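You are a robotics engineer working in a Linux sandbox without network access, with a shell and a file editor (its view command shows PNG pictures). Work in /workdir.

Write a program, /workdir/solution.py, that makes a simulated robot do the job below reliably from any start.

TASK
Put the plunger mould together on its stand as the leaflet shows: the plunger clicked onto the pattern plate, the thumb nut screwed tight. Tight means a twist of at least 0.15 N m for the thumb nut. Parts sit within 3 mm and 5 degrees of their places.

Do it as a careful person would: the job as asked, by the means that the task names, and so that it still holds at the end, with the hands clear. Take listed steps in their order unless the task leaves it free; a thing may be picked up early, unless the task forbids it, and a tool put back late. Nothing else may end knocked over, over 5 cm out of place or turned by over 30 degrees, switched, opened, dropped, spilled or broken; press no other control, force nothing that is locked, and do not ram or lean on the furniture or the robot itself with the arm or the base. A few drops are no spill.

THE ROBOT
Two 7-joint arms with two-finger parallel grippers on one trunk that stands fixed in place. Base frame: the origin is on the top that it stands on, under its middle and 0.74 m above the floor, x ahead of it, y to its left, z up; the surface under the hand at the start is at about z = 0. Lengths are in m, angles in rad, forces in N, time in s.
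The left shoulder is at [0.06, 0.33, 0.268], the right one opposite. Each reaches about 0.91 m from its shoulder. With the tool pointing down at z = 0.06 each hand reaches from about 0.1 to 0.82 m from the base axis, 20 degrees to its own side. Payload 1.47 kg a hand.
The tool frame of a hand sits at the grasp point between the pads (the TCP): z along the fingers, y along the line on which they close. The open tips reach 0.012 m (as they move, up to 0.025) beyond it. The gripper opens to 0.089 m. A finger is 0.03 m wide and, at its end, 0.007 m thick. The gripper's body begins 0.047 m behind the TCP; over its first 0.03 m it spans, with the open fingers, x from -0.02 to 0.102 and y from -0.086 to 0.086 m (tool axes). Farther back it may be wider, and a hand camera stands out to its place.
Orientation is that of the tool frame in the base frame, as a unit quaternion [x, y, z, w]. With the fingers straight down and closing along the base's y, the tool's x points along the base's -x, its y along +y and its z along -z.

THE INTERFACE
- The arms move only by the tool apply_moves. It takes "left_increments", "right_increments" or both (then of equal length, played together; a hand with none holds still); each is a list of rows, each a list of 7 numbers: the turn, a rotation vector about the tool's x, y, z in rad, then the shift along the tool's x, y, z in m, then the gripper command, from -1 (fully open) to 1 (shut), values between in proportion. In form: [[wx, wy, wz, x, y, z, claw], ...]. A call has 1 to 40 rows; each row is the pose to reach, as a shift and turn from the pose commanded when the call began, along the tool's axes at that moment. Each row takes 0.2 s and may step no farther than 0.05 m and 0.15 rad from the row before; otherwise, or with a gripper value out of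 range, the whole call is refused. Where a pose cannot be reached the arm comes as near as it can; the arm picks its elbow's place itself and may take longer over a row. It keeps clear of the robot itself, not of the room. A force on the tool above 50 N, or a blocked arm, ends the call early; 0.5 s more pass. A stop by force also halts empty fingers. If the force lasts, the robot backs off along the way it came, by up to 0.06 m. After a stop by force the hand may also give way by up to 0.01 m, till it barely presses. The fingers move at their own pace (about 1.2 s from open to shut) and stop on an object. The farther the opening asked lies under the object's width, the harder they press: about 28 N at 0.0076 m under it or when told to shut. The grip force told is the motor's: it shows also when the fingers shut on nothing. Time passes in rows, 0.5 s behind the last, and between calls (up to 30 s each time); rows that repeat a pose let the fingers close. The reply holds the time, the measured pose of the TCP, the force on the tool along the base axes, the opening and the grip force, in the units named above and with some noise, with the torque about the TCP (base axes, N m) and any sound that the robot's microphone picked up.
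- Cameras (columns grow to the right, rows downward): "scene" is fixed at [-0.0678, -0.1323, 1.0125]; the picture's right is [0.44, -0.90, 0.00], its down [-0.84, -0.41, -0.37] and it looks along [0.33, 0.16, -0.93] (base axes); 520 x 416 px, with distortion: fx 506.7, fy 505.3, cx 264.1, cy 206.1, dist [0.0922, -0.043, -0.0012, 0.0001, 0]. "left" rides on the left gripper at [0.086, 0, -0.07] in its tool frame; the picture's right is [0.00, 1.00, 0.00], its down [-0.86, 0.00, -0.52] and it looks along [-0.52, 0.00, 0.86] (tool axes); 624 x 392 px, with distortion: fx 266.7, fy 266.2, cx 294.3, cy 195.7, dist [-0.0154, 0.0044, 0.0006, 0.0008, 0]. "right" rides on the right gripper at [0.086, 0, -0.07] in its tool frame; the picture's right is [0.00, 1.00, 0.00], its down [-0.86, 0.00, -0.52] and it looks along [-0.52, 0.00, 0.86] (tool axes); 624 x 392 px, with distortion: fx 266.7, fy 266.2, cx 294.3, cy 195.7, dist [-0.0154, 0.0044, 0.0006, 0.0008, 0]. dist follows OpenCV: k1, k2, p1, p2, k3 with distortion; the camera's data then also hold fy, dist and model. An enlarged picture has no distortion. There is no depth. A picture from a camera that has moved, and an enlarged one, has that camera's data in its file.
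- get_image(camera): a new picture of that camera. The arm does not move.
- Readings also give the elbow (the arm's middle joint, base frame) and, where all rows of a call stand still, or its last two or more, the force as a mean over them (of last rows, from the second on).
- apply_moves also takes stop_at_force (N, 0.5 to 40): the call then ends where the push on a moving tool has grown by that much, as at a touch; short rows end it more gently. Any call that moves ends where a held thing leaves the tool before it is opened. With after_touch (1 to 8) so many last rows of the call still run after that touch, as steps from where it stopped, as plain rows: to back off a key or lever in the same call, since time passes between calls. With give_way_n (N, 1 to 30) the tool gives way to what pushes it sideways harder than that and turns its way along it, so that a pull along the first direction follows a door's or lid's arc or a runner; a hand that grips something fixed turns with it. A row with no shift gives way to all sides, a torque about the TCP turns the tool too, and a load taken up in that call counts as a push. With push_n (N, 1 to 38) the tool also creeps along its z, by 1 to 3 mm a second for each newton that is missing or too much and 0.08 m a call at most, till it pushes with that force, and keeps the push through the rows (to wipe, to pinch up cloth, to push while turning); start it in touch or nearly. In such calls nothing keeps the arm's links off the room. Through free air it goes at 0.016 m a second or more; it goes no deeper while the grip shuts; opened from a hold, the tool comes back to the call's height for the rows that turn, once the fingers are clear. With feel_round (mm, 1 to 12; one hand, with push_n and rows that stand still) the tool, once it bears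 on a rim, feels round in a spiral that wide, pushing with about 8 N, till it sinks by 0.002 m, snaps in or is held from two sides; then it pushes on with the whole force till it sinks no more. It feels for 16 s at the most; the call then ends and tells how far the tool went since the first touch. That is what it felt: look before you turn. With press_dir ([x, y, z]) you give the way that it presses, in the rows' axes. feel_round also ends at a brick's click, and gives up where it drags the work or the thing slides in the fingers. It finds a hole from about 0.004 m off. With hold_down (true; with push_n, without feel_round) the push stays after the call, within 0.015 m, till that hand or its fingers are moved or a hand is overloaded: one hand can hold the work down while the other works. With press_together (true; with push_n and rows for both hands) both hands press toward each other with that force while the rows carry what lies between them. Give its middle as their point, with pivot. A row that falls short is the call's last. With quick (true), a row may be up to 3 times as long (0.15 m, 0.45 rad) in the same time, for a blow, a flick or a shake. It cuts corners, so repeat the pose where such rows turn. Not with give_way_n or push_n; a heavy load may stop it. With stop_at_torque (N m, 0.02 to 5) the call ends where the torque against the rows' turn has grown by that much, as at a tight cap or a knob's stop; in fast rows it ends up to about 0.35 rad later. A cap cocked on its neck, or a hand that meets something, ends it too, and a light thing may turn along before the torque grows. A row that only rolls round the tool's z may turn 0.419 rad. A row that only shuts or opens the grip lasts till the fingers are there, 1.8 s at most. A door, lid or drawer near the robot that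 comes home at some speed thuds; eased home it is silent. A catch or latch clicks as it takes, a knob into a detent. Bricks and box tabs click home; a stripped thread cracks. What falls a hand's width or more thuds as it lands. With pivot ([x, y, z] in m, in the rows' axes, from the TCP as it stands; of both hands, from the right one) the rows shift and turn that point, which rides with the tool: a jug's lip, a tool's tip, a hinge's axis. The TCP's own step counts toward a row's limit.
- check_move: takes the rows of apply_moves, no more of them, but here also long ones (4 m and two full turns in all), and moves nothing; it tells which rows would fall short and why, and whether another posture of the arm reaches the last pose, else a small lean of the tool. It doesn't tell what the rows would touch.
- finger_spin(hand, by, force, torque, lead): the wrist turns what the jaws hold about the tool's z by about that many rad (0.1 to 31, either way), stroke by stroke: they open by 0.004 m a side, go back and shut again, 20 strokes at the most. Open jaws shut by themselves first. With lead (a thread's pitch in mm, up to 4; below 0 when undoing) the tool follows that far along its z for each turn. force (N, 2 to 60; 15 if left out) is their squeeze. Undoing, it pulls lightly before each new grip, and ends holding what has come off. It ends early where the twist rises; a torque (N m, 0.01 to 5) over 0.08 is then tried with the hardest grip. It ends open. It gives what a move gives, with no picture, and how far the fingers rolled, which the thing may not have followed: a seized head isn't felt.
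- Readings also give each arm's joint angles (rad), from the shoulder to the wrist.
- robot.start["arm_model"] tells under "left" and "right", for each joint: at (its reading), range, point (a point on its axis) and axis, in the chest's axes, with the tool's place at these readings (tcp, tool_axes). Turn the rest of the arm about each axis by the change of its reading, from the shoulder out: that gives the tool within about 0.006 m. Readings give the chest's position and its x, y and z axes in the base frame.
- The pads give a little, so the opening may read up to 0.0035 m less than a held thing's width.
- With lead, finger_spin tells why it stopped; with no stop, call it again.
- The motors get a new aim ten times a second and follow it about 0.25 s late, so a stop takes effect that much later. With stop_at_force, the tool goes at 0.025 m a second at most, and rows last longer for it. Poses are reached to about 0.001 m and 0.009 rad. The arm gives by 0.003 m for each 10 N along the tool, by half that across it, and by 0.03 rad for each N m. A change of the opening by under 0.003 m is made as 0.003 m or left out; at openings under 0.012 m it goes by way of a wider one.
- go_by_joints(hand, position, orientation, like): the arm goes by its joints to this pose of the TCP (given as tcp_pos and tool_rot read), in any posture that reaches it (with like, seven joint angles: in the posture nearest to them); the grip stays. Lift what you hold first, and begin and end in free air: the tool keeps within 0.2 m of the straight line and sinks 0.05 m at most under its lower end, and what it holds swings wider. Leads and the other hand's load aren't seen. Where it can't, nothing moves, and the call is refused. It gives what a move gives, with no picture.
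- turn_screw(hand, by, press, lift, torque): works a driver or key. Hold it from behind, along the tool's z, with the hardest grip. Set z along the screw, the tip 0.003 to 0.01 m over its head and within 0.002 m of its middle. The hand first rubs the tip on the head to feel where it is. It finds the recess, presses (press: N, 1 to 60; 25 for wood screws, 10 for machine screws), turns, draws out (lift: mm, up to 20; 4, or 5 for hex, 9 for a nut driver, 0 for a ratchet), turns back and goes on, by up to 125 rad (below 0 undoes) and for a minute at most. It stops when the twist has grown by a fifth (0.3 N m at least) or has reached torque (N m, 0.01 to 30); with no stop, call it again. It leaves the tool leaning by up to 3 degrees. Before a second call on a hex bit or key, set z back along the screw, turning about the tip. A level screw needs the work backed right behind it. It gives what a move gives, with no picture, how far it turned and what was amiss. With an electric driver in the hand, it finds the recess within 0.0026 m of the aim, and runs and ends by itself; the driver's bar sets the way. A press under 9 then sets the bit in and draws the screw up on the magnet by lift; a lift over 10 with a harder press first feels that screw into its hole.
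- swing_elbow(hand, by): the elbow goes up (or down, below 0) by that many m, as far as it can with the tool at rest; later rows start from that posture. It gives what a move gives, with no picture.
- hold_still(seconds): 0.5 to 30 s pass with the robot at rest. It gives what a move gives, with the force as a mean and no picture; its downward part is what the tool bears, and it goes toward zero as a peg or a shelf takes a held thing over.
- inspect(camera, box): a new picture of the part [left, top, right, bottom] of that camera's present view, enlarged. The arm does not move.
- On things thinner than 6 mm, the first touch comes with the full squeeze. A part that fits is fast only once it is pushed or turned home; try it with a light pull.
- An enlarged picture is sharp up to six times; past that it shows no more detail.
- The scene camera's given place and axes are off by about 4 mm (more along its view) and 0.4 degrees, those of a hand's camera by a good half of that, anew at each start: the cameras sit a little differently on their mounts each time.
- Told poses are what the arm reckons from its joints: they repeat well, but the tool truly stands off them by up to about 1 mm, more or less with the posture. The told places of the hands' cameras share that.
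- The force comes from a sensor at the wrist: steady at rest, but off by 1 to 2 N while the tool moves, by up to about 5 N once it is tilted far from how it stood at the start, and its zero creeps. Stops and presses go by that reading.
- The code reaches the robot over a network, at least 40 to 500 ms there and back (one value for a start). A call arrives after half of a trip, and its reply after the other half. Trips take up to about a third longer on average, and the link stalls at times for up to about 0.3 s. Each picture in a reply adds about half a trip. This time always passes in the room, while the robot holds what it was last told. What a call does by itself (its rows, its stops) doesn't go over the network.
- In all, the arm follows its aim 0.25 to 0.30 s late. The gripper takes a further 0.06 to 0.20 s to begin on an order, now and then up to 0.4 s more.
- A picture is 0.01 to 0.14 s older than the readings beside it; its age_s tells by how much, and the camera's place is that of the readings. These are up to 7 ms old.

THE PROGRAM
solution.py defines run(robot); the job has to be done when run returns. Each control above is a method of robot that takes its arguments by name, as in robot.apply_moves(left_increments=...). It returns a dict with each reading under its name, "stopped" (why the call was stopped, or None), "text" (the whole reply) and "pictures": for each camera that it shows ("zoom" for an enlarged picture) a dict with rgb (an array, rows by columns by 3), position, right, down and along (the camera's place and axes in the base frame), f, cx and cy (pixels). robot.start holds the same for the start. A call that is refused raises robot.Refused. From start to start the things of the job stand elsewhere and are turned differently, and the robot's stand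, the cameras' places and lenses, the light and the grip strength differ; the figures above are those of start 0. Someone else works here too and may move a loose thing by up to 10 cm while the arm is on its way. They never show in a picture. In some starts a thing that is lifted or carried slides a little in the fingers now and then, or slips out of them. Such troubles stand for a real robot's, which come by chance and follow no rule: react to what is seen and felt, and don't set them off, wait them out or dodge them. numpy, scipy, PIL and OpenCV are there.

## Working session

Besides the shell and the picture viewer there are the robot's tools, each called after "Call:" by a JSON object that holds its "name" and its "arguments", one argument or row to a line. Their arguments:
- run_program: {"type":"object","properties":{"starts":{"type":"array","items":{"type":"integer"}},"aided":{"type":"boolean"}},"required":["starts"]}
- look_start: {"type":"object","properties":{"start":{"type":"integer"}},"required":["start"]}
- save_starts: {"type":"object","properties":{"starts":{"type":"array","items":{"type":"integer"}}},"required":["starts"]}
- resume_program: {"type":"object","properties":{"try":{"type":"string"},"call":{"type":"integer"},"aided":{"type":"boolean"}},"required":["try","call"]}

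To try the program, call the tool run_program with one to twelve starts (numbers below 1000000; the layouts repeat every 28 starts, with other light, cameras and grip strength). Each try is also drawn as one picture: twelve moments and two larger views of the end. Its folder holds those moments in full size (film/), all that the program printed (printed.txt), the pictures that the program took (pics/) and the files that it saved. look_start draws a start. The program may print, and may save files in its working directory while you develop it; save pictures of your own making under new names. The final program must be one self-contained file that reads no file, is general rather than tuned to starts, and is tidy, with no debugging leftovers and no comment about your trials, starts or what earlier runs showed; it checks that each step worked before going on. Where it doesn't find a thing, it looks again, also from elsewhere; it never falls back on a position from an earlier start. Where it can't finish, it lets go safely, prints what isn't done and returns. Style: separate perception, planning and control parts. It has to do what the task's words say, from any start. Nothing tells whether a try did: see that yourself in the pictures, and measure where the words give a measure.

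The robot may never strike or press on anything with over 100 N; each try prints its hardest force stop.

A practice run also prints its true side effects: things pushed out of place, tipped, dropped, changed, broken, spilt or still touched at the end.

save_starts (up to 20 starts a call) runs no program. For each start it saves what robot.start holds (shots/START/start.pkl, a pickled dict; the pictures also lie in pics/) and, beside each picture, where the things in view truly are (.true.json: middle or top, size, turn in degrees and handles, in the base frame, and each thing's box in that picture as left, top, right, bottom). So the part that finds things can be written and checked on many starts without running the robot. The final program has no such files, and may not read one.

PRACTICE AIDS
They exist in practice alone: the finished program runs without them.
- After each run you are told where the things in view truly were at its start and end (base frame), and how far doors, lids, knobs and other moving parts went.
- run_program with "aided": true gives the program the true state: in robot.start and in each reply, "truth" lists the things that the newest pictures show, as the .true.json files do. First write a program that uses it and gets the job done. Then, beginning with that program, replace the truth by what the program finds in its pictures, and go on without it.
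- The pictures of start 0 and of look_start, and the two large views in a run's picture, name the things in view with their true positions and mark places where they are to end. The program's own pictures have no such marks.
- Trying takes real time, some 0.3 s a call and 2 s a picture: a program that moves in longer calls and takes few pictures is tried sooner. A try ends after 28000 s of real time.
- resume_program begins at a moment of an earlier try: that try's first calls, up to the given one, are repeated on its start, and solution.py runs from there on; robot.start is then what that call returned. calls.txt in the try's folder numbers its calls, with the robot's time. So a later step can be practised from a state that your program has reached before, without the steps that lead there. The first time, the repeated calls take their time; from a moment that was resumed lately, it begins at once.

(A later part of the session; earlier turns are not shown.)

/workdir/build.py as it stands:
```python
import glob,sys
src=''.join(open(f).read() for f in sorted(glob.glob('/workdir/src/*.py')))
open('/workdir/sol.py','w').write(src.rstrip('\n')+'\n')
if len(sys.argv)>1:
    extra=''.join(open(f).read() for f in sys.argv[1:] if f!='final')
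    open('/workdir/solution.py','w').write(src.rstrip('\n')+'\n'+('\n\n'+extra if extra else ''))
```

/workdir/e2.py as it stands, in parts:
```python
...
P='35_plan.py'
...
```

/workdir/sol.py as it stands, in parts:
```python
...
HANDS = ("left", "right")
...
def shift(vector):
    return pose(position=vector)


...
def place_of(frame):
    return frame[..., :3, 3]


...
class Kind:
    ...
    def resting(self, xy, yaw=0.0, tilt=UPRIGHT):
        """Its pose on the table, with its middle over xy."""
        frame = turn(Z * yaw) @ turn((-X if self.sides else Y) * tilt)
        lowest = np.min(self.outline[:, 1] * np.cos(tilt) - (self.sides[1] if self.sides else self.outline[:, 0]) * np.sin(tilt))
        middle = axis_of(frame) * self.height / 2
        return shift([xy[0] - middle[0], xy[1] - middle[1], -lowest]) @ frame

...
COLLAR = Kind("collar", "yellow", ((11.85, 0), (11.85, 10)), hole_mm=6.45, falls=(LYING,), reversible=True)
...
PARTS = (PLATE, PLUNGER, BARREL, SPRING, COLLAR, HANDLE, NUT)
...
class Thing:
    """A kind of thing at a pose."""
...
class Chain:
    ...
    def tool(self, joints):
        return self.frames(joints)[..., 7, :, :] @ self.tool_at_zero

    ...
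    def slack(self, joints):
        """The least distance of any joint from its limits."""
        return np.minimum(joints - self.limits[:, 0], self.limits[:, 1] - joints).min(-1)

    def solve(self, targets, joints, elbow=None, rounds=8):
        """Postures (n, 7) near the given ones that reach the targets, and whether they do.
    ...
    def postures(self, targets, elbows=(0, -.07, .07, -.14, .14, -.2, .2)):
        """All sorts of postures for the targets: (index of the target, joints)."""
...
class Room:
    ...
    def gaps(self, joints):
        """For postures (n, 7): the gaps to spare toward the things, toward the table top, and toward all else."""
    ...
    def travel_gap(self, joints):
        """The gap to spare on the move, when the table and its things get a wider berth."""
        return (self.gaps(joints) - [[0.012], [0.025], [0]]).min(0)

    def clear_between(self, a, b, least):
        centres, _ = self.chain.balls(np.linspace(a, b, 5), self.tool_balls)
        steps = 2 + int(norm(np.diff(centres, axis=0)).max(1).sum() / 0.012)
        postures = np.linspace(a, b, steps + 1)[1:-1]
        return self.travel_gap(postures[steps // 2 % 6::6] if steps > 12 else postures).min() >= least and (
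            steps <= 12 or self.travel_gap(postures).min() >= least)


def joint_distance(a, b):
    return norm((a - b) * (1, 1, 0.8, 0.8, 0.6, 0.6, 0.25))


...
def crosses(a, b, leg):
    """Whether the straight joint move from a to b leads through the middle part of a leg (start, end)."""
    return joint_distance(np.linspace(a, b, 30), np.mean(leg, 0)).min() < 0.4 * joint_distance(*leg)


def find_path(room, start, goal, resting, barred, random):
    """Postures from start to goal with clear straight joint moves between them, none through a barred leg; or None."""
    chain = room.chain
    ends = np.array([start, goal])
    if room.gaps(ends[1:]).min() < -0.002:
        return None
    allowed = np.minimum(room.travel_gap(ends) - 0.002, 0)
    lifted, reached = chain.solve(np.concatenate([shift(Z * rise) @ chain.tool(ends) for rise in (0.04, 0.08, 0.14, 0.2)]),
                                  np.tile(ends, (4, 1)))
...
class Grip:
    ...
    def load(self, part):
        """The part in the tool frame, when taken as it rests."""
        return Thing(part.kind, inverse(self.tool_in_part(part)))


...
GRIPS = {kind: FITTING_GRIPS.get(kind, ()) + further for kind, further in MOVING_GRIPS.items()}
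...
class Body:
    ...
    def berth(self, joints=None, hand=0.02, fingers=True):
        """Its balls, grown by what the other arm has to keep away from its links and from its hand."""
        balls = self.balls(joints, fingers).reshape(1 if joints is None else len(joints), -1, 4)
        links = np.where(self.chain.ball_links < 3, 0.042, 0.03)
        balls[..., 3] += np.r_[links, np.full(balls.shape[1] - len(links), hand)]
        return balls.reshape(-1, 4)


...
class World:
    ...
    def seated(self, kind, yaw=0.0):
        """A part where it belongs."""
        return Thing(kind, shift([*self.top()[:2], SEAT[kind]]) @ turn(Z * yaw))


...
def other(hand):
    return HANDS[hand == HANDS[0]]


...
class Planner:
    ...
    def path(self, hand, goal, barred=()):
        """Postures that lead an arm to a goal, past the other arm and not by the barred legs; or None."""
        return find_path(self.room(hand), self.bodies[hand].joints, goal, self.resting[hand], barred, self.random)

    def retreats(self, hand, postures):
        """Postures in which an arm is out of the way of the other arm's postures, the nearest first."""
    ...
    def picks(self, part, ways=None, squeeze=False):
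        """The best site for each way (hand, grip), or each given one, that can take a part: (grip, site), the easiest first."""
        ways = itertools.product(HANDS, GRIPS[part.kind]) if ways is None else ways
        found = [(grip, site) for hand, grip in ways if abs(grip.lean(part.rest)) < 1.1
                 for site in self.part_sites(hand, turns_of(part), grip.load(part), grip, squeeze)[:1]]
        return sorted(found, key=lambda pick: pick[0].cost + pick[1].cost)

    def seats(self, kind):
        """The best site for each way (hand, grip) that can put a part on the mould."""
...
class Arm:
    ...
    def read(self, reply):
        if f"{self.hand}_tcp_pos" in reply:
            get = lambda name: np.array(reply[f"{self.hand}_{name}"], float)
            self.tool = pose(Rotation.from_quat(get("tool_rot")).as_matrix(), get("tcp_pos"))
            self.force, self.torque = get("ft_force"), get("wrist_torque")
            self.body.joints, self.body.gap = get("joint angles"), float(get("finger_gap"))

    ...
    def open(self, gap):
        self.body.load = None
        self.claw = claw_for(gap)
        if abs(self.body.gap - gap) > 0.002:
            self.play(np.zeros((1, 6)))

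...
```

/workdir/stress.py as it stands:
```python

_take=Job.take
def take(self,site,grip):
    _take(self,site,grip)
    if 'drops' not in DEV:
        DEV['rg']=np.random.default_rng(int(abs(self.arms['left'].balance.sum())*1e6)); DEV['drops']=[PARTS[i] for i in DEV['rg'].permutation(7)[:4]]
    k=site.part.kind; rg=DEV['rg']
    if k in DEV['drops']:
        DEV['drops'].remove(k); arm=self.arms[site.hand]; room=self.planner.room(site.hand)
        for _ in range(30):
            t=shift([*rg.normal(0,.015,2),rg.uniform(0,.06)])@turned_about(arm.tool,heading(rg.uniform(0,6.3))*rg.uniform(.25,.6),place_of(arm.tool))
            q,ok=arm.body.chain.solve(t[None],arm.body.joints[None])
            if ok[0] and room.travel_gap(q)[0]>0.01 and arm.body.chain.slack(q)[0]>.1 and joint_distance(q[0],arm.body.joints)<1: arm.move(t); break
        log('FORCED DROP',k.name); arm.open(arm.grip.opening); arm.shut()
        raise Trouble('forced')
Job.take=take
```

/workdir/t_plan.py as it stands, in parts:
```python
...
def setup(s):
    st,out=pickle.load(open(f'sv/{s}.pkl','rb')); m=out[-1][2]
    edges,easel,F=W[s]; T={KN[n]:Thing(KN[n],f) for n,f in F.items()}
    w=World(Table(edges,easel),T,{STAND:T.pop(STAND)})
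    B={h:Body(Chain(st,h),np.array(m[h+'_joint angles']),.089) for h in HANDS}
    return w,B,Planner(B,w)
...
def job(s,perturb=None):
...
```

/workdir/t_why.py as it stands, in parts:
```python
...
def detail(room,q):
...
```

```bash
cd /workdir && cat t_why.py; cat > q3.py <<'E'
import t_plan
from t_plan import *
import t_why
g0=t_plan.goto
def goto(P,B,site):
    q0={h:B[h].joints for h in HANDS}
    m=g0(P,B,site)
    if 'NOPATH' in m or m.count('w')>1:
        room=P.room(site.hand); print(site.part.kind.name,m,'start',t_why.detail(room,q0[site.hand]),room.travel_gap(q0[site.hand][None]),'goal',t_why.detail(room,site.postures[0]),room.travel_gap(site.postures[:1]),q0,site.postures[0],B[other(site.hand)].joints,flush=True)
        pickle.dump((q0,site.hand,site.postures,[(t.kind.name,t.frame) for t in P.world.loose.values()],[(t.kind.name,t.frame) for t in P.world.mould.values()],B[site.hand].gap),open(f'q3_{sys.argv[1]}.pkl','wb'))
    return m
t_plan.goto=goto
t_plan.job(int(sys.argv[1]))
E
export OMP_NUM_THREADS=1 OPENBLAS_NUM_THREADS=1; python q3.py 25 > o1.txt & python q3.py 24 > o2.txt; wait; cat o1.txt o2.txt | cut -c1-600
```

```text
from t_plan import *
import sol
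def detail(room,q):
    c,r=room.chain.balls(q[None],room.tool_balls); a,b=room.pairs
    d=(norm(c[:,a]-c[:,b])-r[a]-r[b]-room.pair_berths)[0]; links=np.r_[room.chain.ball_links,np.full(len(room.tool_balls),7)]
    i=d.argmin(); n=len(room.chain.ball_links)
    out={f'self{links[a[i]]}-{links[b[i]]}.{b[i]-n}':d[i]}
    cm,rm=c[0,room.moving],r[room.moving]
    D=norm(cm[:,None]-room.robot[:,:3])-rm[:,None]-room.robot[:,3]; i,j=np.unravel_index(D.argmin(),D.shape)
    out[f'robot{np.nonzero(room.moving)[0][i]-n}@{np.round(room.robot[j,:3],2)}']=D[i,j]
    out['easel']=(room.table.easel_distance(cm)-rm).min()-.015
    out['edge']=min((dist+(0.01 if w else .2)-cm@nn-rm).min() for nn,dist,w in room.table.edges)
    g=room.gaps(q[None])[:,0]; out['things']=g[0]; out['top']=g[1]+.002; out['slack']=(room.chain.slack(q)-.15)/10
    k=min(out,key=out.get); return out[k],k
def why(s,kind,seat=False):
    w,B,P=setup(s); part=w.loose[kind]
    for k in PARTS[:PARTS.index(kind)]: w.loose.pop(k); w.mould[k]=w.seated(k)
    print('##',s,kind.name,part.middle,np.degrees(part.tilt))
    for h in HANDS:
        for grip in GRIPS[kind]:
            if abs(np.radians(abs(grip.slant))-part.rest)>1.1: continue
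            load=grip.load(part); parts=turns_of(part); c=B[h].chain
            lines=np.array([line_to_part(p,p.frame@inverse(load.frame),.03) for p in parts])
            th=[t for t in w.things() if t.kind is not kind]
            res=[]
            for j,ld in((2,None),(0,load)):
                room=Room(c,w.table,th,grip.opening,ld); i,Q=c.postures(lines[:,j])
                res.append(max((detail(room,q) for q in Q),default=(-1,'noik')))
            if res[0][0]>-.04: print(h,grip.slant,*[f'| {v*1000:.0f} {k}' for v,k in res],'sites',len(P.part_sites(h,parts,load,grip)))
if __name__=='__main__':
    for s,k in((2,PLATE),(10,PLATE),(3,SPRING),(3,NUT),(4,HANDLE),(14,HANDLE),(22,HANDLE),(18,NUT),(19,SPRING),(21,BARREL)): why(s,k)
handle wwwwwwNOPATH start (np.float64(0.050167011469939404), 'robot-6@[-0.09  0.    0.57]') [0.05] goal (np.float64(0.023732968624908937), 'robot-13@[ 0.1  -0.07  0.53]') [0.024] {'left': array([ 1.414, -0.441,  0.837,  2.043,  0.326,  1.413, -1.6  ]), 'right': array([ 1.377,  0.073,  0.032,  2.009, -0.003,  1.06 , -1.732])} [ 1.294  0.631  0.     1.572 -0.     0.938  1.125] [ 2.291 -0.788 -0.245  1.998 -0.184  1.91   1.6  ]
25: platR12(3.1,0.3;2/2) plunR47(1.4,2.4;3/4) >R0(0.5,0.2;3/w2) barrL30(1.1,0.5;w2/2) spriR-15(3.2,0.2;3/w3) collR0(0.4,0.1;2/w2) handL0(1.0,2.7;wwwwwwNOPATH/3) nutR0(0.6,0.3;2/w2) holdR75d(0.7,3.3;w2/w2,2) 81s
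handle ww3 start (np.float64(0.0965429640684145), 'slack') [0.115] goal (np.float64(0.04481513321700256), 'things') [0.033] {'left': array([ 0.68 , -0.441, -0.837,  2.044, -0.327,  1.413, -1.6  ]), 'right': array([ 0.393,  0.55 ,  0.807,  1.409, -0.397,  1.35 , -1.144])} [ 1.681  1.119 -0.995  1.428 -0.105  1.905 -0.982] [ 0.742 -0.591 -0.438  1.856 -0.246  1.824 -1.6  ]
24: platL12(0.7,0.2;w2/2) plunR125(2.3,0.7;w2/3) >R47(1.3,2.4;3/w3) >R0(0.2,0.2;2/w2) barrR30(0.2,0.2;3/3) spriR0(0.2,0.1;2/2) collR0(0.2,0.0;2/2) handL0(0.2,0.3;w2/2) nutL0(0.1,0.2;3/3) holdL75d(0.4,0.5;w2/ww3,2) 62s
```

```bash
cd /workdir && cat > q4.py <<'E'
from t_plan import *
import t_why
s=int(sys.argv[1]); q0,hand,post,loose,mould,gap=pickle.load(open(f'q3_{s}.pkl','rb'))
w,B,P=setup(s); w.loose={KN[n]:Thing(KN[n],f) for n,f in loose}; w.mould={KN[n]:Thing(KN[n],f) for n,f in mould}
for h in HANDS: B[h].joints=q0[h]
B[hand].gap=gap; o=other(hand); body,busy=B[o],B[hand]
options=np.array([np.r_[j[:6],1.6] for j in P.resting[o]])
g=P.room(o,busy.berth(post)).travel_gap(options); g2=P.room(o).travel_gap(options); g3=P.room(o,busy.berth(np.linspace(busy.joints,post[0],6))).travel_gap(options)
print(len(options),(g>0).sum(),((g>0)&(g2>0)).sum(),((g>0)&(g2>0)&(g3>0)).sum())
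for lo in np.arange(-3,3,.5):
    m=(options[:,0]>=lo)&(options[:,0]<lo+.5)
    if m.any(): print(lo,m.sum(),g[m].max().round(3),np.minimum(g,g2)[m].max().round(3),np.min([g,g2,g3],0)[m].max().round(3))
print(place_of(busy.chain.tool(post[[0,-1]])))
E
python q4.py 25; python q4.py 24
```

```text
282 69 68 0
-3.0 15 0.0 0.0 -0.073
-2.5 25 -0.005 -0.005 -0.08
-2.0 23 -0.035 -0.035 -0.085
-1.5 27 -0.021 -0.021 -0.104
-1.0 25 -0.004 -0.004 -0.104
-0.5 26 0.023 0.023 -0.092
0.0 26 0.038 0.038 -0.083
0.5 25 0.036 0.036 -0.077
1.0 27 0.032 0.032 -0.06
1.5 23 0.029 0.029 -0.06
2.0 25 0.029 0.029 -0.063
2.5 15 0.013 0.013 -0.067
[[ 0.227 -0.26   0.087]
 [ 0.232 -0.261  0.027]]
282 161 161 157
-3.0 15 0.079 0.079 0.079
-2.5 25 0.088 0.088 0.088
-2.0 23 0.078 0.078 0.078
-1.5 27 0.061 0.061 0.061
-1.0 25 0.069 0.069 0.069
-0.5 26 0.085 0.085 0.085
0.0 26 0.107 0.107 0.107
0.5 25 0.124 0.124 0.124
1.0 27 0.11 0.11 0.11
1.5 23 0.074 0.074 0.057
2.0 25 0.08 0.08 0.08
2.5 15 0.052 0.052 0.052
[[0.389 0.058 0.16 ]
 [0.389 0.123 0.145]]
```

```bash
cd /workdir && cat >> q4.py <<'E'
print(place_of(busy.chain.tool(np.linspace(busy.joints,post[0],6))))
for q in list(P.retreats(o,post))+list(options[(g>0.02)&(options[:,0]<.6)][::4]):
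    B[o].joints=q; room=P.room(hand); p=P.path(hand,post[0])
    print(q.round(1),place_of(body.chain.tool(q)).round(2),None if p is None else len(p),[(round(float(v),3),k) for v,k in (t_why.detail(room,x) for x in np.linspace(busy.joints,post[0],4))][1:])
E
python q4.py 25 | tail -22
```

```text
0.5 25 0.036 0.036 -0.077
1.0 27 0.032 0.032 -0.06
1.5 23 0.029 0.029 -0.06
2.0 25 0.029 0.029 -0.063
2.5 15 0.013 0.013 -0.067
[[ 0.227 -0.26   0.087]
 [ 0.232 -0.261  0.027]]
[[-0.247  0.073  0.32 ]
 [-0.201 -0.032  0.33 ]
 [-0.124 -0.132  0.307]
 [-0.021 -0.21   0.252]
 [ 0.1   -0.255  0.174]
 [ 0.227 -0.26   0.087]]
[ 1.  -0.4 -0.8  2.  -0.3  1.4 -1.6] [ 0.46 -0.33  0.32] None [(-0.049, 'robot-5@[-0.09  0.    0.55]'), (-0.082, 'robot12@[ 0.06 -0.33  0.28]'), (0.024, 'robot8@[ 0.06 -0.33  0.21]')]
[ 0.7 -0.6 -0.4  1.9 -0.2  1.8 -1.6] [ 0.36 -0.33  0.45] None [(-0.049, 'robot-5@[-0.09  0.    0.55]'), (-0.082, 'robot12@[ 0.06 -0.33  0.28]'), (0.024, 'robot8@[ 0.06 -0.33  0.21]')]
[ 1.1 -0.4 -1.   2.3 -0.4  1.1 -1.6] [ 0.46 -0.33  0.22] None [(-0.049, 'robot-5@[-0.09  0.    0.55]'), (-0.082, 'robot12@[ 0.06 -0.33  0.28]'), (0.024, 'robot8@[ 0.06 -0.33  0.21]')]
[ 0.9 -0.8 -0.2  2.  -0.2  1.9 -1.6] [ 0.27 -0.25  0.45] None [(-0.049, 'robot-5@[-0.09  0.    0.55]'), (-0.082, 'robot12@[ 0.06 -0.33  0.28]'), (0.024, 'robot8@[ 0.06 -0.33  0.21]')]
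[ 2.3 -0.8 -0.2  2.  -0.2  1.9 -1.6] [ 0.02 -0.11  0.45] None [(-0.049, 'robot-5@[-0.09  0.    0.55]'), (-0.082, 'robot12@[ 0.06 -0.33  0.28]'), (0.024, 'robot8@[ 0.06 -0.33  0.21]')]
[-0.1 -0.7 -0.4  2.3 -0.3  1.5 -1.6] [ 0.29 -0.52  0.32] None [(-0.049, 'robot-5@[-0.09  0.    0.55]'), (-0.098, 'robot3@[ 0.01 -0.25  0.34]'), (0.024, 'robot8@[ 0.06 -0.33  0.21]')]
[ 0.2 -0.8 -0.2  2.  -0.2  1.9  1.6] [ 0.27 -0.41  0.45] None [(-0.049, 'robot-5@[-0.09  0.    0.55]'), (-0.082, 'robot12@[ 0.06 -0.33  0.28]'), (0.024, 'robot8@[ 0.06 -0.33  0.21]')]
[ 0.2 -0.7 -0.4  2.3 -0.3  1.5  1.6] [ 0.34 -0.43  0.32] None [(-0.049, 'robot-5@[-0.09  0.    0.55]'), (-0.082, 'robot12@[ 0.06 -0.33  0.28]'), (0.024, 'robot8@[ 0.06 -0.33  0.21]')]
[-0.  -0.4 -0.8  2.  -0.3  1.4  1.6] [ 0.26 -0.68  0.32] None [(-0.049, 'robot-5@[-0.09  0.    0.55]'), (-0.09, 'robot0@[ 0.02 -0.26  0.35]'), (0.024, 'robot8@[ 0.06 -0.33  0.21]')]
```

```bash
cd /workdir && python - <<'E'
s=open('src/35_plan.py').read()
a=s.index('def find_path')
s=s[:a]+'''def lazy_route(lengths, free, budget):
    """The shortest route from node 0 to node 1, whose edges are tried only as they are needed, with corners cut; or None."""
    for _ in range(budget):
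        _, before = dijkstra(lengths, indices=1, return_predecessors=True)
        if before[0] < 0:
            return None
        route = [0]
        while route[-1] != 1:
            route.append(before[route[-1]])
        blocked = next((edge for edge in itertools.pairwise(route) if not free(*edge)), None)
        if blocked is None:
            short = [0]
            while short[-1] != 1:
                short.append(next(node for node in route[::-1] if free(short[-1], node)))
            return short
        lengths[blocked] = lengths[blocked[::-1]] = 0
    return None


def find_path(room, start, goal, resting, barred, random):
    """Postures from start to goal with clear straight joint moves between them, none through a barred leg; or None."""
    chain = room.chain
    ends = np.array([start, goal])
    if room.gaps(ends[1:]).min() < -0.002:
        return None
    allowed = np.minimum(room.travel_gap(ends) - 0.002, 0)
    lifted, reached = chain.solve(np.concatenate([shift(Z * rise) @ chain.tool(ends) for rise in (0.04, 0.08, 0.14, 0.2)]),
                                  np.tile(ends, (4, 1)))
    lifted = lifted[reached]
    rolled = [np.c_[lifted[:, :6], np.full(len(lifted), end[6])] for end in ends]
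    # A higher power prefers many short edges, which get round obstacles.
    for count, power in ((0, 1), (40, 1), (150, 3), (300, 3)):
        between = start + random.random((2 * count, 1)) * (goal - start)
        loose = between[:count] + random.normal(size=(count, 7)) * random.uniform(0.1, 0.8, (count, 1))
        high = np.c_[resting[random.integers(len(resting), size=count), :6], between[count:, 6]]
        nodes = np.vstack([lifted, *rolled, loose, high])
        nodes = np.vstack([ends, nodes[(chain.slack(nodes) > 0.05) & (room.travel_gap(nodes) > 0.01)]])

        @functools.cache
        def free(a, b):
            return (not any(crosses(nodes[a], nodes[b], leg) for leg in barred)
                    and room.clear_between(nodes[a], nodes[b], min(allowed[0] * (a == 0), allowed[1] * (b == 1))))

        route = lazy_route(joint_distance(nodes[:, None], nodes[None]) ** power + 0.15 / power, free, 30 + count)
        if route:
            return nodes[route]
    return None
'''
open('src/35_plan.py','w').write(s)
E
cp sol.py sol_old.py; python build.py; cat > q5.py <<'E'
from t_plan import *
import sol_old
rg=np.random.default_rng(1); res=[]
for s in (25,24,3,9):
    w,B,P=setup(s)
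    for k in PARTS[:4]: w.loose.pop(k); w.mould[k]=w.seated(k)
    for h in HANDS:
        goals=[site.postures[0] for k in PARTS[4:] for g,site in P.picks(w.loose[k],[(h,g) for g in GRIPS[k][:5]])]+[x.postures[0] for (hh,g),x in P.seats(COLLAR).items() if hh==h]
        for i in range(6 if goals else 0):
            goal=goals[rg.integers(len(goals))]; B[h].gap=.04; o=other(h)
            B[o].joints=next(P.retreats(o,goal[None]),B[o].joints); room=P.room(h)
            c=P.resting[h][room.travel_gap(P.resting[h])>.01]; q=c[rg.integers(len(c))]
            r=[]
            for f in (sol_old.find_path,find_path):
                t=time.time(); p=f(room,q,goal,P.resting[h],(),rg); r+=[np.nan if p is None else joint_distance(p[1:],p[:-1]).sum(),time.time()-t]
            res.append(r)
res=np.array(res); print(len(res),'fail',np.isnan(res).sum(0),'mean',np.nanmean(res,0),'max',np.nanmax(res,0)); ok=~np.isnan(res).any(1); print(res[ok].mean(0))
E
export OMP_NUM_THREADS=1 OPENBLAS_NUM_THREADS=1; python q5.py & python q4.py 25 | tail -9 | cut -c1-80; wait
```

```text
[ 1.  -0.4 -0.8  2.  -0.3  1.4 -1.6] [ 0.46 -0.33  0.32] 5 [(-0.049, 'robot-5@[-
[ 0.7 -0.6 -0.4  1.9 -0.2  1.8 -1.6] [ 0.36 -0.33  0.45] 4 [(-0.049, 'robot-5@[-
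[ 1.1 -0.4 -1.   2.3 -0.4  1.1 -1.6] [ 0.46 -0.33  0.22] 4 [(-0.049, 'robot-5@[-
[ 0.9 -0.8 -0.2  2.  -0.2  1.9 -1.6] [ 0.27 -0.25  0.45] 6 [(-0.049, 'robot-5@[-
[ 2.3 -0.8 -0.2  2.  -0.2  1.9 -1.6] [ 0.02 -0.11  0.45] 4 [(-0.049, 'robot-5@[-
[-0.1 -0.7 -0.4  2.3 -0.3  1.5 -1.6] [ 0.29 -0.52  0.32] 6 [(-0.049, 'robot-5@[-
[ 0.2 -0.8 -0.2  2.  -0.2  1.9  1.6] [ 0.27 -0.41  0.45] 4 [(-0.049, 'robot-5@[-
[ 0.2 -0.7 -0.4  2.3 -0.3  1.5  1.6] [ 0.34 -0.43  0.32] 4 [(-0.049, 'robot-5@[-
[-0.  -0.4 -0.8  2.  -0.3  1.4  1.6] [ 0.26 -0.68  0.32] 5 [(-0.049, 'robot-5@[-
48 fail [2 0 0 0] mean [2.289 0.512 2.409 0.161] max [4.618 6.933 4.847 0.915]
[2.289 0.246 2.31  0.131]
```

```bash
cd /workdir && python build.py hooks.py stress.py
```

```text
(no output)
```

Call:
{"name": "run_program", "arguments": {
  "starts": [112,113,114,115,116,117,118,119,120,121,122,123],
  "aided": true
}}

```text
start 112: the program ran to its end; ended at 1489 s after 899 calls; force stops 0; side effects: none; picture: runs/044_start112/film.png
truly, at the start (base frame, m): mould stand middle [0.204, -0.061, 0.026], turned -71.0 degrees; pattern plate middle [0.133, 0.096, 0.01], turned 44.0 degrees; mould barrel middle [0.435, 0.006, 0.037], turned -175.0 degrees; coil spring middle [0.371, -0.149, 0.023], turned -141.0 degrees; spring collar middle [0.251, -0.164, 0.005], turned 29.0 degrees; cross handle middle [0.221, -0.277, 0.007], turned -170.0 degrees; plunger middle [0.146, 0.2, 0.014], turned -114.0 degrees; thumb nut middle [0.37, 0.041, 0.01], turned 131.0 degrees; peg block middle [0.33, -0.21, 0.014], turned -90.0 degrees; leaflet middle [0.606, 0.039, 0.133], turned -93.0 degrees
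truly, at the end (base frame, m): mould stand middle [0.205, -0.061, 0.026], turned -71.0 degrees; mould barrel middle [0.205, -0.06, 0.051], turned 137.0 degrees; coil spring middle [0.205, -0.059, 0.111], turned -171.0 degrees; spring collar middle [0.206, -0.06, 0.138], turned -64.0 degrees; cross handle middle [0.205, -0.059, 0.151], turned 127.0 degrees; plunger middle [0.205, -0.059, 0.115], turned 36.0 degrees; thumb nut middle [0.205, -0.059, 0.167], turned 140.0 degrees; peg block middle [0.33, -0.21, 0.014], turned -90.0 degrees; leaflet middle [0.606, 0.039, 0.133], turned -93.0 degrees
A step went wrong: forced.
A step went wrong: the pattern plate slipped out of the fingers.
A step went wrong: the plunger slipped out of the fingers.
A step went wrong: the right arm finds no way to the plunger.
A step went wrong: forced.
A step went wrong: forced.
A step went wrong: forced.
A step went wrong: the handle slipped out of the fingers.
FINAL yaw -1.0 nut z 0.158 last T ['20.', '27.', '21.', '30.', '37.']
The mould is put together and the thumb nut is tight.
refused 0 calls 899 t 1488.7 cpu 266

start 113: the program ran to its end; ended at 1787 s after 926 calls; force stops 0; side effects: none; picture: runs/044_start113/film.png
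truly, at the start (base frame, m): mould stand middle [0.162, -0.123, 0.026], turned 55.0 degrees; pattern plate middle [0.279, -0.031, 0.01], turned 156.0 degrees; mould barrel middle [0.337, -0.124, 0.037], turned 50.0 degrees; coil spring middle [0.122, -0.024, 0.023], turned -155.0 degrees; spring collar middle [0.17, -0.236, 0.005], turned 60.0 degrees; cross handle middle [0.238, -0.348, 0.007], turned -108.0 degrees; plunger middle [0.123, 0.141, 0.014], turned 148.0 degrees; thumb nut middle [0.061, -0.137, 0.01], turned -133.0 degrees; leaflet middle [0.564, -0.053, 0.133], turned -96.0 degrees; sealed corn starch tub middle [0.6, -0.6, 0.064], turned -90.0 degrees; peg block middle [0.28, -0.26, 0.014], turned -90.0 degrees
truly, at the end (base frame, m): mould stand middle [0.162, -0.123, 0.026], turned 55.0 degrees; mould barrel middle [0.163, -0.122, 0.051], turned 118.0 degrees; coil spring middle [0.162, -0.122, 0.111], turned 142.0 degrees; spring collar middle [0.134, -0.311, 0.005], turned -18.0 degrees; cross handle middle [0.238, -0.348, 0.007], turned -108.0 degrees; plunger middle [0.163, -0.122, 0.115], turned 154.0 degrees; thumb nut middle [0.061, -0.137, 0.01], turned -133.0 degrees; leaflet middle [0.564, -0.053, 0.133], turned -96.0 degrees; sealed corn starch tub middle [0.6, -0.6, 0.064], turned -90.0 degrees; peg block middle [0.28, -0.26, 0.014], turned -90.0 degrees
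A step went wrong: forced.
A step went wrong: the plunger is not where it was.
A step went wrong: forced.
A step went wrong: no hand can take the collar.
A step went wrong: no hand can take the collar.
A step went wrong: no hand can take the collar.
A step went wrong: the left arm finds no way to the collar.
A step went wrong: no hand can take the collar.
A step went wrong: the left arm finds no way to the collar.
A step went wrong: no hand can take the collar.
A step went wrong: the left arm finds no way to the collar.
A step went wrong: no hand can take the collar.
A step went wrong: the left arm finds no way to the collar.
A step went wrong: no hand can take the collar.
A step went wrong: the left arm finds no way to the collar.
A step went wrong: no hand can take the collar.
A step went wrong: no hand can take the collar.
A step went wrong: no hand can take the collar.
A step went wrong: the right arm finds no way to the collar.
A step went wrong: no hand can take the collar.
Not done: the collar is not on the mould; the handle is not on the mould; the thumb nut is not on the mould; the thumb nut is not tight.
refused 30 calls 926 t 1787.1 cpu 320

start 114: the program ran to its end; ended at 1122 s after 688 calls; force stops 0; side effects: none; picture: runs/044_start114/film.png
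truly, at the start (base frame, m): mould stand middle [0.219, 0.075, 0.026], turned 52.0 degrees; pattern plate middle [0.162, 0.304, 0.01], turned -93.0 degrees; mould barrel middle [0.15, 0.207, 0.037], turned -61.0 degrees; coil spring middle [0.194, -0.106, 0.023], turned 95.0 degrees; spring collar middle [0.23, -0.149, 0.005], turned -8.0 degrees; cross handle middle [0.252, -0.263, 0.007], turned -102.0 degrees; plunger middle [0.285, 0.259, 0.014], turned -157.0 degrees; thumb nut middle [0.352, -0.033, 0.01], turned -2.0 degrees; leaflet middle [0.551, -0.066, 0.133], turned -71.0 degrees; peg block middle [0.28, -0.06, 0.014], turned -90.0 degrees
truly, at the end (base frame, m): mould stand middle [0.219, 0.075, 0.026], turned 52.0 degrees; mould barrel middle [0.22, 0.076, 0.051], turned 61.0 degrees; coil spring middle [0.22, 0.075, 0.111], turned -38.0 degrees; spring collar middle [0.22, 0.075, 0.138], turned 30.0 degrees; cross handle middle [0.22, 0.076, 0.151], turned -47.0 degrees; thumb nut middle [0.22, 0.075, 0.167], turned -86.0 degrees; leaflet middle [0.551, -0.066, 0.133], turned -71.0 degrees; peg block middle [0.28, -0.06, 0.014], turned -90.0 degrees
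A step went wrong: the barrel is not where it was.
A step went wrong: forced.
A step went wrong: forced.
A step went wrong: forced.
A step went wrong: forced.
FINAL yaw -1.0 nut z 0.158 last T ['27.', '23.', '23.', '23.', '38.']
The mould is put together and the thumb nut is tight.
refused 0 calls 688 t 1122.3 cpu 190

start 115: the program ran to its end; ended at 1200 s after 761 calls; force stops 0; side effects: none; picture: runs/044_start115/film.png
truly, at the start (base frame, m): mould stand middle [0.095, 0.065, 0.026], turned -49.0 degrees; pattern plate middle [0.465, 0.365, 0.01], turned 132.0 degrees; mould barrel middle [0.399, 0.276, 0.037], turned -113.0 degrees; coil spring middle [0.267, 0.164, 0.008], turned -62.0 degrees; spring collar middle [0.483, 0.232, 0.005], turned 24.0 degrees; cross handle middle [0.317, 0.231, 0.007], turned -57.0 degrees; plunger middle [0.278, 0.38, 0.014], turned -80.0 degrees; thumb nut middle [0.158, 0.328, 0.01], turned -155.0 degrees; leaflet middle [0.553, 0.088, 0.133], turned -131.0 degrees; peg block middle [0.212, 0.155, 0.014], turned -155.0 degrees
truly, at the end (base frame, m): mould stand middle [0.095, 0.065, 0.026], turned -49.0 degrees; mould barrel middle [0.094, 0.065, 0.051], turned 41.0 degrees; coil spring middle [0.094, 0.066, 0.111], turned -97.0 degrees; spring collar middle [0.094, 0.065, 0.138], turned -97.0 degrees; cross handle middle [0.094, 0.064, 0.151], turned 18.0 degrees; thumb nut middle [0.094, 0.065, 0.167], turned -121.0 degrees; leaflet middle [0.553, 0.088, 0.133], turned -131.0 degrees; peg block middle [0.212, 0.155, 0.014], turned -155.0 degrees
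A step went wrong: forced.
A step went wrong: forced.
A step went wrong: forced.
A step went wrong: forced.
A step went wrong: the left arm falls short of a pose.
FINAL yaw 0.0 nut z 0.158 last T ['25.', '25.', '1.', '24.', '39.']
The mould is put together and the thumb nut is tight.
refused 2 calls 761 t 1200.0 cpu 182

start 116: the program ran to its end; ended at 1315 s after 731 calls; force stops 0; side effects: none; picture: runs/044_start116/film.png
truly, at the start (base frame, m): mould stand middle [0.27, -0.169, 0.026], turned 11.0 degrees; pattern plate middle [0.125, 0.003, 0.01], turned -36.0 degrees; mould barrel middle [0.421, -0.259, 0.037], turned -119.0 degrees; coil spring middle [0.232, -0.301, 0.023], turned -38.0 degrees; spring collar middle [0.282, -0.083, 0.005], turned 47.0 degrees; cross handle middle [0.184, -0.322, 0.007], turned -101.0 degrees; plunger middle [0.437, -0.028, 0.014], turned 19.0 degrees; thumb nut middle [0.4, -0.336, 0.01], turned 105.0 degrees; leaflet middle [0.618, -0.211, 0.133], turned -86.0 degrees; peg block middle [0.33, -0.31, 0.014], turned -90.0 degrees; sealed corn starch tub middle [0.65, -0.65, 0.064], turned -90.0 degrees
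truly, at the end (base frame, m): mould stand middle [0.27, -0.169, 0.026], turned 11.0 degrees; mould barrel middle [0.271, -0.169, 0.051], turned 80.0 degrees; coil spring middle [0.27, -0.169, 0.111], turned 141.0 degrees; spring collar middle [0.271, -0.169, 0.138], turned 41.0 degrees; cross handle middle [0.271, -0.168, 0.151], turned 129.0 degrees; plunger middle [0.271, -0.169, 0.115], turned -141.0 degrees; thumb nut middle [0.271, -0.169, 0.167], turned 23.0 degrees; leaflet middle [0.618, -0.211, 0.133], turned -86.0 degrees; peg block middle [0.33, -0.31, 0.014], turned -90.0 degrees; sealed corn starch tub middle [0.65, -0.65, 0.064], turned -90.0 degrees
A step went wrong: forced.
A step went wrong: forced.
A step went wrong: forced.
A step went wrong: forced.
FINAL yaw 0.0 nut z 0.158 last T ['23.', '20.', '22.', '32.', '40.']
The mould is put together and the thumb nut is tight.
refused 0 calls 731 t 1315.1 cpu 183

start 117: the program ran to its end; ended at 1671 s after 863 calls; force stops 0; side effects: none; picture: runs/044_start117/film.png
truly, at the start (base frame, m): mould stand middle [0.272, -0.215, 0.026], turned 93.0 degrees; pattern plate middle [0.184, 0.014, 0.01], turned 106.0 degrees; mould barrel middle [0.423, -0.059, 0.037], turned -30.0 degrees; coil spring middle [0.135, -0.251, 0.023], turned -47.0 degrees; spring collar middle [0.176, -0.199, 0.005], turned 113.0 degrees; cross handle middle [0.312, -0.442, 0.007], turned 44.0 degrees; plunger middle [0.217, -0.083, 0.014], turned -117.0 degrees; thumb nut middle [0.229, -0.134, 0.01], turned -80.0 degrees; leaflet middle [0.627, -0.129, 0.133], turned -99.0 degrees; peg block middle [0.33, -0.31, 0.014], turned -90.0 degrees; sealed corn starch tub middle [0.65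, -0.65, 0.064], turned -90.0 degrees
truly, at the end (base frame, m): mould stand middle [0.271, -0.21, 0.026], turned 95.0 degrees; mould barrel middle [0.271, -0.21, 0.051], turned 92.0 degrees; coil spring middle [0.271, -0.21, 0.111], turned 23.0 degrees; spring collar middle [0.271, -0.21, 0.138], turned 125.0 degrees; cross handle middle [0.271, -0.21, 0.151], turned 77.0 degrees; plunger middle [0.271, -0.209, 0.115], turned 165.0 degrees; thumb nut middle [0.271, -0.209, 0.167], turned 40.0 degrees; leaflet middle [0.627, -0.129, 0.133], turned -99.0 degrees; peg block middle [0.33, -0.31, 0.014], turned -90.0 degrees; sealed corn starch tub middle [0.65, -0.65, 0.064], turned -90.0 degrees
A step went wrong: forced.
A step went wrong: forced.
A step went wrong: forced.
A step went wrong: forced.
A step went wrong: the spring is not where it seemed to be.
A step went wrong: the spring is not where it seemed to be.
A step went wrong: the spring is not where it seemed to be.
FINAL yaw -2.0 nut z 0.158 last T ['20.', '20.', '26.', '23.', '42.']
The mould is put together and the thumb nut is tight.
refused 0 calls 863 t 1671.0 cpu 224

start 118: the program ran to its end; ended at 1033 s after 664 calls; force stops 0; side effects: none; picture: runs/044_start118/film.png
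truly, at the start (base frame, m): mould stand middle [0.394, 0.277, 0.026], turned 135.0 degrees; pattern plate middle [0.262, 0.194, 0.01], turned -164.0 degrees; mould barrel middle [0.55, 0.399, 0.037], turned 16.0 degrees; coil spring middle [0.18, 0.046, 0.023], turned -44.0 degrees; spring collar middle [0.231, 0.271, 0.005], turned -77.0 degrees; cross handle middle [0.113, 0.108, 0.007], turned -158.0 degrees; plunger middle [0.403, 0.448, 0.014], turned 81.0 degrees; thumb nut middle [0.218, 0.362, 0.01], turned 11.0 degrees; leaflet middle [0.534, 0.007, 0.133], turned -149.0 degrees; peg block middle [0.226, 0.113, 0.014], turned -135.0 degrees
truly, at the end (base frame, m): mould stand middle [0.394, 0.277, 0.026], turned 135.0 degrees; mould barrel middle [0.393, 0.278, 0.051], turned 91.0 degrees; coil spring middle [0.393, 0.278, 0.111], turned 126.0 degrees; spring collar middle [0.394, 0.278, 0.138], turned -16.0 degrees; cross handle middle [0.392, 0.278, 0.151], turned -140.0 degrees; thumb nut middle [0.393, 0.278, 0.167], turned -74.0 degrees; leaflet middle [0.534, 0.007, 0.133], turned -149.0 degrees; peg block middle [0.226, 0.113, 0.014], turned -135.0 degrees
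A step went wrong: forced.
A step went wrong: forced.
A step went wrong: forced.
A step went wrong: forced.
FINAL yaw 0.0 nut z 0.158 last T ['10.', '23.', '31.', '3.', '38.']
The mould is put together and the thumb nut is tight.
refused 0 calls 664 t 1032.7 cpu 144

start 119: the program ran to its end; ended at 1430 s after 722 calls; force stops 0; side effects: none; picture: runs/044_start119/film.png
truly, at the start (base frame, m): mould stand middle [0.331, 0.15, 0.026], turned -53.0 degrees; pattern plate middle [0.327, -0.018, 0.01], turned 54.0 degrees; mould barrel middle [0.357, 0.287, 0.037], turned 73.0 degrees; coil spring middle [0.274, 0.28, 0.023], turned 20.0 degrees; spring collar middle [0.123, -0.058, 0.005], turned -75.0 degrees; cross handle middle [0.095, 0.115, 0.007], turned 116.0 degrees; plunger middle [0.488, 0.317, 0.014], turned 120.0 degrees; thumb nut middle [0.251, 0.109, 0.01], turned -77.0 degrees; leaflet middle [0.599, 0.034, 0.133], turned -133.0 degrees; peg block middle [0.226, 0.043, 0.014], turned -135.0 degrees
truly, at the end (base frame, m): mould stand middle [0.402, 0.176, 0.026], turned -54.0 degrees; mould barrel middle [0.402, 0.177, 0.051], turned -132.0 degrees; coil spring middle [0.403, 0.176, 0.111], turned 19.0 degrees; spring collar middle [0.402, 0.177, 0.138], turned -26.0 degrees; cross handle middle [0.402, 0.176, 0.151], turned -128.0 degrees; thumb nut middle [0.402, 0.176, 0.167], turned -84.0 degrees; leaflet middle [0.599, 0.034, 0.133], turned -133.0 degrees; peg block middle [0.226, 0.043, 0.014], turned -135.0 degrees
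A step went wrong: forced.
A step went wrong: the mould is not where it was.
A step went wrong: forced.
A step went wrong: forced.
A step went wrong: forced.
FINAL yaw -2.0 nut z 0.158 last T ['12.', '10.', '21.', '32.', '39.']
The mould is put together and the thumb nut is tight.
refused 0 calls 722 t 1429.6 cpu 167

start 120: the program ran to its end; ended at 1163 s after 737 calls; force stops 0; side effects: none; picture: runs/044_start120/film.png
truly, at the start (base frame, m): mould stand middle [0.427, 0.198, 0.026], turned -89.0 degrees; pattern plate middle [0.377, 0.309, 0.01], turned 80.0 degrees; mould barrel middle [0.256, 0.203, 0.037], turned 37.0 degrees; coil spring middle [0.294, 0.262, 0.023], turned 43.0 degrees; spring collar middle [0.134, 0.228, 0.005], turned 23.0 degrees; cross handle middle [0.259, 0.36, 0.007], turned -21.0 degrees; plunger middle [0.461, 0.431, 0.014], turned 41.0 degrees; leaflet middle [0.53, 0.007, 0.133], turned -136.0 degrees; peg block middle [0.226, 0.113, 0.014], turned -135.0 degrees
truly, at the end (base frame, m): mould stand middle [0.427, 0.199, 0.026], turned -89.0 degrees; mould barrel middle [0.427, 0.198, 0.051], turned 79.0 degrees; coil spring middle [0.426, 0.198, 0.111], turned -49.0 degrees; spring collar middle [0.427, 0.199, 0.138], turned -140.0 degrees; cross handle middle [0.427, 0.198, 0.151], turned -136.0 degrees; plunger middle [0.427, 0.198, 0.115], turned -138.0 degrees; thumb nut middle [0.427, 0.198, 0.167], turned 74.0 degrees; leaflet middle [0.53, 0.007, 0.133], turned -136.0 degrees; peg block middle [0.226, 0.113, 0.014], turned -135.0 degrees
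A step went wrong: the fingers missed the pattern plate.
A step went wrong: forced.
A step went wrong: forced.
A step went wrong: forced.
A step went wrong: the spring is not where it seemed to be.
A step went wrong: forced.
FINAL yaw -2.0 nut z 0.158 last T ['23.', '22.', '3.', '26.', '39.']
The mould is put together and the thumb nut is tight.
refused 1 calls 737 t 1162.5 cpu 176

start 121: the program ran to its end; ended at 1236 s after 738 calls; force stops 0; side effects: none; picture: runs/044_start121/film.png
truly, at the start (base frame, m): mould stand middle [0.176, 0.276, 0.026], turned 60.0 degrees; pattern plate middle [0.286, 0.366, 0.01], turned -121.0 degrees; mould barrel middle [0.414, 0.184, 0.037], turned 97.0 degrees; coil spring middle [0.165, -0.04, 0.023], turned 121.0 degrees; spring collar middle [0.048, 0.078, 0.005], turned 113.0 degrees; cross handle middle [0.287, 0.196, 0.007], turned -81.0 degrees; plunger middle [0.42, 0.401, 0.014], turned 67.0 degrees; thumb nut middle [0.164, 0.074, 0.01], turned 136.0 degrees; leaflet middle [0.56, 0.073, 0.133], turned -142.0 degrees; peg block middle [0.226, 0.113, 0.014], turned -135.0 degrees
truly, at the end (base frame, m): mould stand middle [0.21, 0.256, 0.026], turned 61.0 degrees; mould barrel middle [0.209, 0.255, 0.051], turned -88.0 degrees; coil spring middle [0.209, 0.255, 0.111], turned 120.0 degrees; spring collar middle [0.21, 0.255, 0.138], turned 98.0 degrees; cross handle middle [0.209, 0.254, 0.151], turned -83.0 degrees; plunger middle [0.209, 0.255, 0.115], turned -174.0 degrees; thumb nut middle [0.209, 0.255, 0.167], turned 178.0 degrees; leaflet middle [0.56, 0.073, 0.133], turned -142.0 degrees; peg block middle [0.226, 0.113, 0.014], turned -135.0 degrees
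A step went wrong: forced.
A step went wrong: forced.
A step went wrong: forced.
A step went wrong: forced.
FINAL yaw -1.0 nut z 0.158 last T ['14.', '15.', '0.', '27.', '34.']
The mould is put together and the thumb nut is tight.
refused 0 calls 738 t 1235.5 cpu 211

start 122: the program ran to its end; ended at 1212 s after 759 calls; force stops 0; side effects: none; picture: runs/044_start122/film.png
truly, at the start (base frame, m): mould stand middle [0.188, 0.13, 0.026], turned 7.0 degrees; pattern plate middle [0.151, 0.267, 0.01], turned -70.0 degrees; mould barrel middle [0.414, 0.142, 0.037], turned 120.0 degrees; coil spring middle [0.212, -0.025, 0.023], turned -85.0 degrees; spring collar middle [0.127, -0.093, 0.005], turned -90.0 degrees; cross handle middle [0.422, -0.101, 0.007], turned 173.0 degrees; plunger middle [0.327, 0.298, 0.014], turned -94.0 degrees; thumb nut middle [0.213, 0.027, 0.01], turned 122.0 degrees; leaflet middle [0.583, 0.097, 0.133], turned -90.0 degrees; peg block middle [0.33, -0.06, 0.014], turned -90.0 degrees
truly, at the end (base frame, m): mould stand middle [0.188, 0.13, 0.026], turned 7.0 degrees; mould barrel middle [0.188, 0.13, 0.051], turned 125.0 degrees; coil spring middle [0.187, 0.131, 0.111], turned -67.0 degrees; spring collar middle [0.187, 0.13, 0.138], turned -135.0 degrees; cross handle middle [0.188, 0.131, 0.151], turned -33.0 degrees; thumb nut middle [0.188, 0.13, 0.167], turned -44.0 degrees; leaflet middle [0.583, 0.097, 0.133], turned -90.0 degrees; peg block middle [0.33, -0.06, 0.014], turned -90.0 degrees
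A step went wrong: forced.
A step went wrong: forced.
A step went wrong: forced.
A step went wrong: forced.
A step went wrong: the thumb nut slipped out of the fingers.
FINAL yaw 1.0 nut z 0.158 last T ['22.', '22.', '19.', '20.', '36.']
The mould is put together and the thumb nut is tight.
refused 0 calls 759 t 1211.8 cpu 210

start 123: the program ran to its end; ended at 1297 s after 720 calls; force stops 0; side effects: none; picture: runs/044_start123/film.png
truly, at the start (base frame, m): mould stand middle [0.193, -0.152, 0.026], turned 57.0 degrees; pattern plate middle [0.143, 0.245, 0.01], turned -49.0 degrees; mould barrel middle [0.409, 0.157, 0.037], turned 118.0 degrees; coil spring middle [0.373, -0.159, 0.023], turned -91.0 degrees; spring collar middle [0.288, 0.159, 0.005], turned -150.0 degrees; cross handle middle [0.402, 0.011, 0.007], turned 145.0 degrees; plunger middle [0.16, 0.018, 0.014], turned 105.0 degrees; thumb nut middle [0.347, -0.211, 0.01], turned 152.0 degrees; peg block middle [0.33, -0.11, 0.014], turned -90.0 degrees; leaflet middle [0.633, 0.037, 0.133], turned -87.0 degrees
truly, at the end (base frame, m): mould stand middle [0.193, -0.152, 0.026], turned 57.0 degrees; mould barrel middle [0.192, -0.153, 0.051], turned -2.0 degrees; spring collar middle [0.192, -0.153, 0.138], turned -125.0 degrees; cross handle middle [0.192, -0.154, 0.151], turned -167.0 degrees; thumb nut middle [0.193, -0.153, 0.167], turned 145.0 degrees; peg block middle [0.33, -0.11, 0.014], turned -90.0 degrees; leaflet middle [0.633, 0.037, 0.133], turned -87.0 degrees
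A step went wrong: forced.
A step went wrong: forced.
A step went wrong: forced.
A step went wrong: forced.
FINAL yaw 0.0 nut z 0.158 last T ['24.', '22.', '24.', '26.', '42.']
The mould is put together and the thumb nut is tight.
refused 0 calls 720 t 1296.8 cpu 209
```

```bash
cd /workdir && grep -n "PLAN\|TROUBLE\|STOCK\|FORCED\|fallen" runs/044_start117/log.txt | sed -n '8,40p' | cut -c1-170; echo; grep  "PLAN\|TROUBLE\|STOCK\|FORCED\|fallen" runs/044_start112/log.txt | head -24 | cut -c1-170
```

```text
77:[88 200] fallen pattern plate share 0.61 moved [-0.5 -1.3  0. ] tilt 90.1 err [-0.5 -0.3 -0.6] truetilt 90
79:[88 200] PLAN pattern plate 90 right -55t 2.2 1.4 [260.   40.    9.7]
105:[116 269] fallen pattern plate share 0.65 moved [-0.2 -0.   0.4] tilt 0.1 err [-1.2 -0.   0.1] truetilt 0
107:[116 269] PLAN pattern plate 0 left 0 0.4 0.3 final
132:[141 322] PLAN plunger 102 left 80 0.7 0.3 [260.   20.   13.9]
145:[153 349] FORCED DROP plunger
148:[155 352] TROUBLE forced
166:[180 394] STOCK
170:[185 410] fallen plunger share 0.46 moved [-2.1 -1.  -1.2] tilt 101.9 err [-1.2 -0.2 -1.2] truetilt 102
172:[185 410] PLAN plunger 102 right 125 2.8 2.4 [260.   20.   13.9]
190:[203 451] PLAN plunger 102 right 47 1.3 2.4 [240.   0.  55.]
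211:[224 498] PLAN plunger 0 left 0 0.3 0.2 final
242:[252 549] PLAN barrel 0 left 30 0.2 0.2 final
255:[265 576] FORCED DROP barrel
258:[267 579] TROUBLE forced
276:[292 621] STOCK
278:[295 629] fallen barrel share 0.43 moved [-0.   1.1 -0.2] tilt 90.0 err [ 0.5  0.8 -0.7] truetilt 90
279:[295 629] PLAN barrel 90 left 90 0.3 0.3 [260.    0.   27.5]
300:[317 680] PLAN barrel 90 left 30 1.7 0.2 [260.  20.  37.]
320:[338 726] PLAN barrel 0 left 30 0.1 0.3 final
348:[366 791] PLAN spring 0 left 30 3.2 0.1 final
362:[380 820] FORCED DROP spring
365:[382 822] TROUBLE forced
386:[410 871] STOCK
390:[415 882] fallen spring share 0.33 NONE
391:[415 882] TROUBLE the spring is not where it seemed to be
408:[439 924] STOCK
412:[444 934] fallen spring share 0.29 NONE
413:[444 934] TROUBLE the spring is not where it seemed to be
432:[470 977] STOCK
435:[474 985] fallen spring share 0.28 NONE
436:[474 985] TROUBLE the spring is not where it seemed to be
451:[496 1023] STOCK

[18 21] STOCK
[18 21] PLAN pattern plate 0 right 12 0.2 0.2 final
[30 68] FORCED DROP pattern plate
[32 71] TROUBLE forced
[56 108] STOCK
[61 121] fallen pattern plate share 1.00 moved [-0.3  0.   0.1] tilt 179.9 err [ 0.4 -0.7 -0.2] truetilt 180
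[61 121] PLAN pattern plate 180 right 125t 1.4 1.8 [240.   80.   23.4]
[91 178] fallen pattern plate share 0.50 moved [-0.5  3.6  0.7] tilt 90.6 err [-0.5  0.6  1.1] truetilt 92
[91 178] PLAN pattern plate 90 right -61t 1.0 2.7 [240.   80.    9.7]
[103 211] TROUBLE the pattern plate slipped out of the fingers
[120 235] STOCK
[125 244] fallen pattern plate share 0.99 moved [-1.2 -0.2 -0.2] tilt 180.0 err [-0.2  0.6 -0.5] truetilt 180
[125 244] PLAN pattern plate 180 right 125t 1.4 1.7 [260.   80.   23.4]
[154 308] fallen pattern plate share 0.49 moved [-1.5 -3.7  0.2] tilt 90.0 err [-0.5  0.3 -0.4] truetilt 90
[154 308] PLAN pattern plate 90 right -61t 0.9 2.7 [240.   80.    9.7]
[180 364] fallen pattern plate share 0.65 moved [-0.2 -1.   0.4] tilt 0.1 err [-0.2  0.   0.1] truetilt 0
[180 364] PLAN pattern plate 0 right 0 0.2 0.7 final
[208 413] fallen plunger share 0.41 moved [-0.   0.3 -0.3] tilt 101.8 err [-0.6 -0.9 -0.4] truetilt 102
[208 413] PLAN plunger 102 right -65 2.8 0.9 [360. 160.  55.]
[216 432] TROUBLE the plunger slipped out of the fingers
[240 465] STOCK
[244 477] fallen plunger share 0.57 moved [-0.7  2.1 -0.5] tilt 101.7 err [ 0.4  0.1 -0.5] truetilt 102
[244 477] PLAN plunger 102 right 47 1.2 2.4 [240.  80.  55.]
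[256 506] TROUBLE the right arm finds no way to the plunger
```

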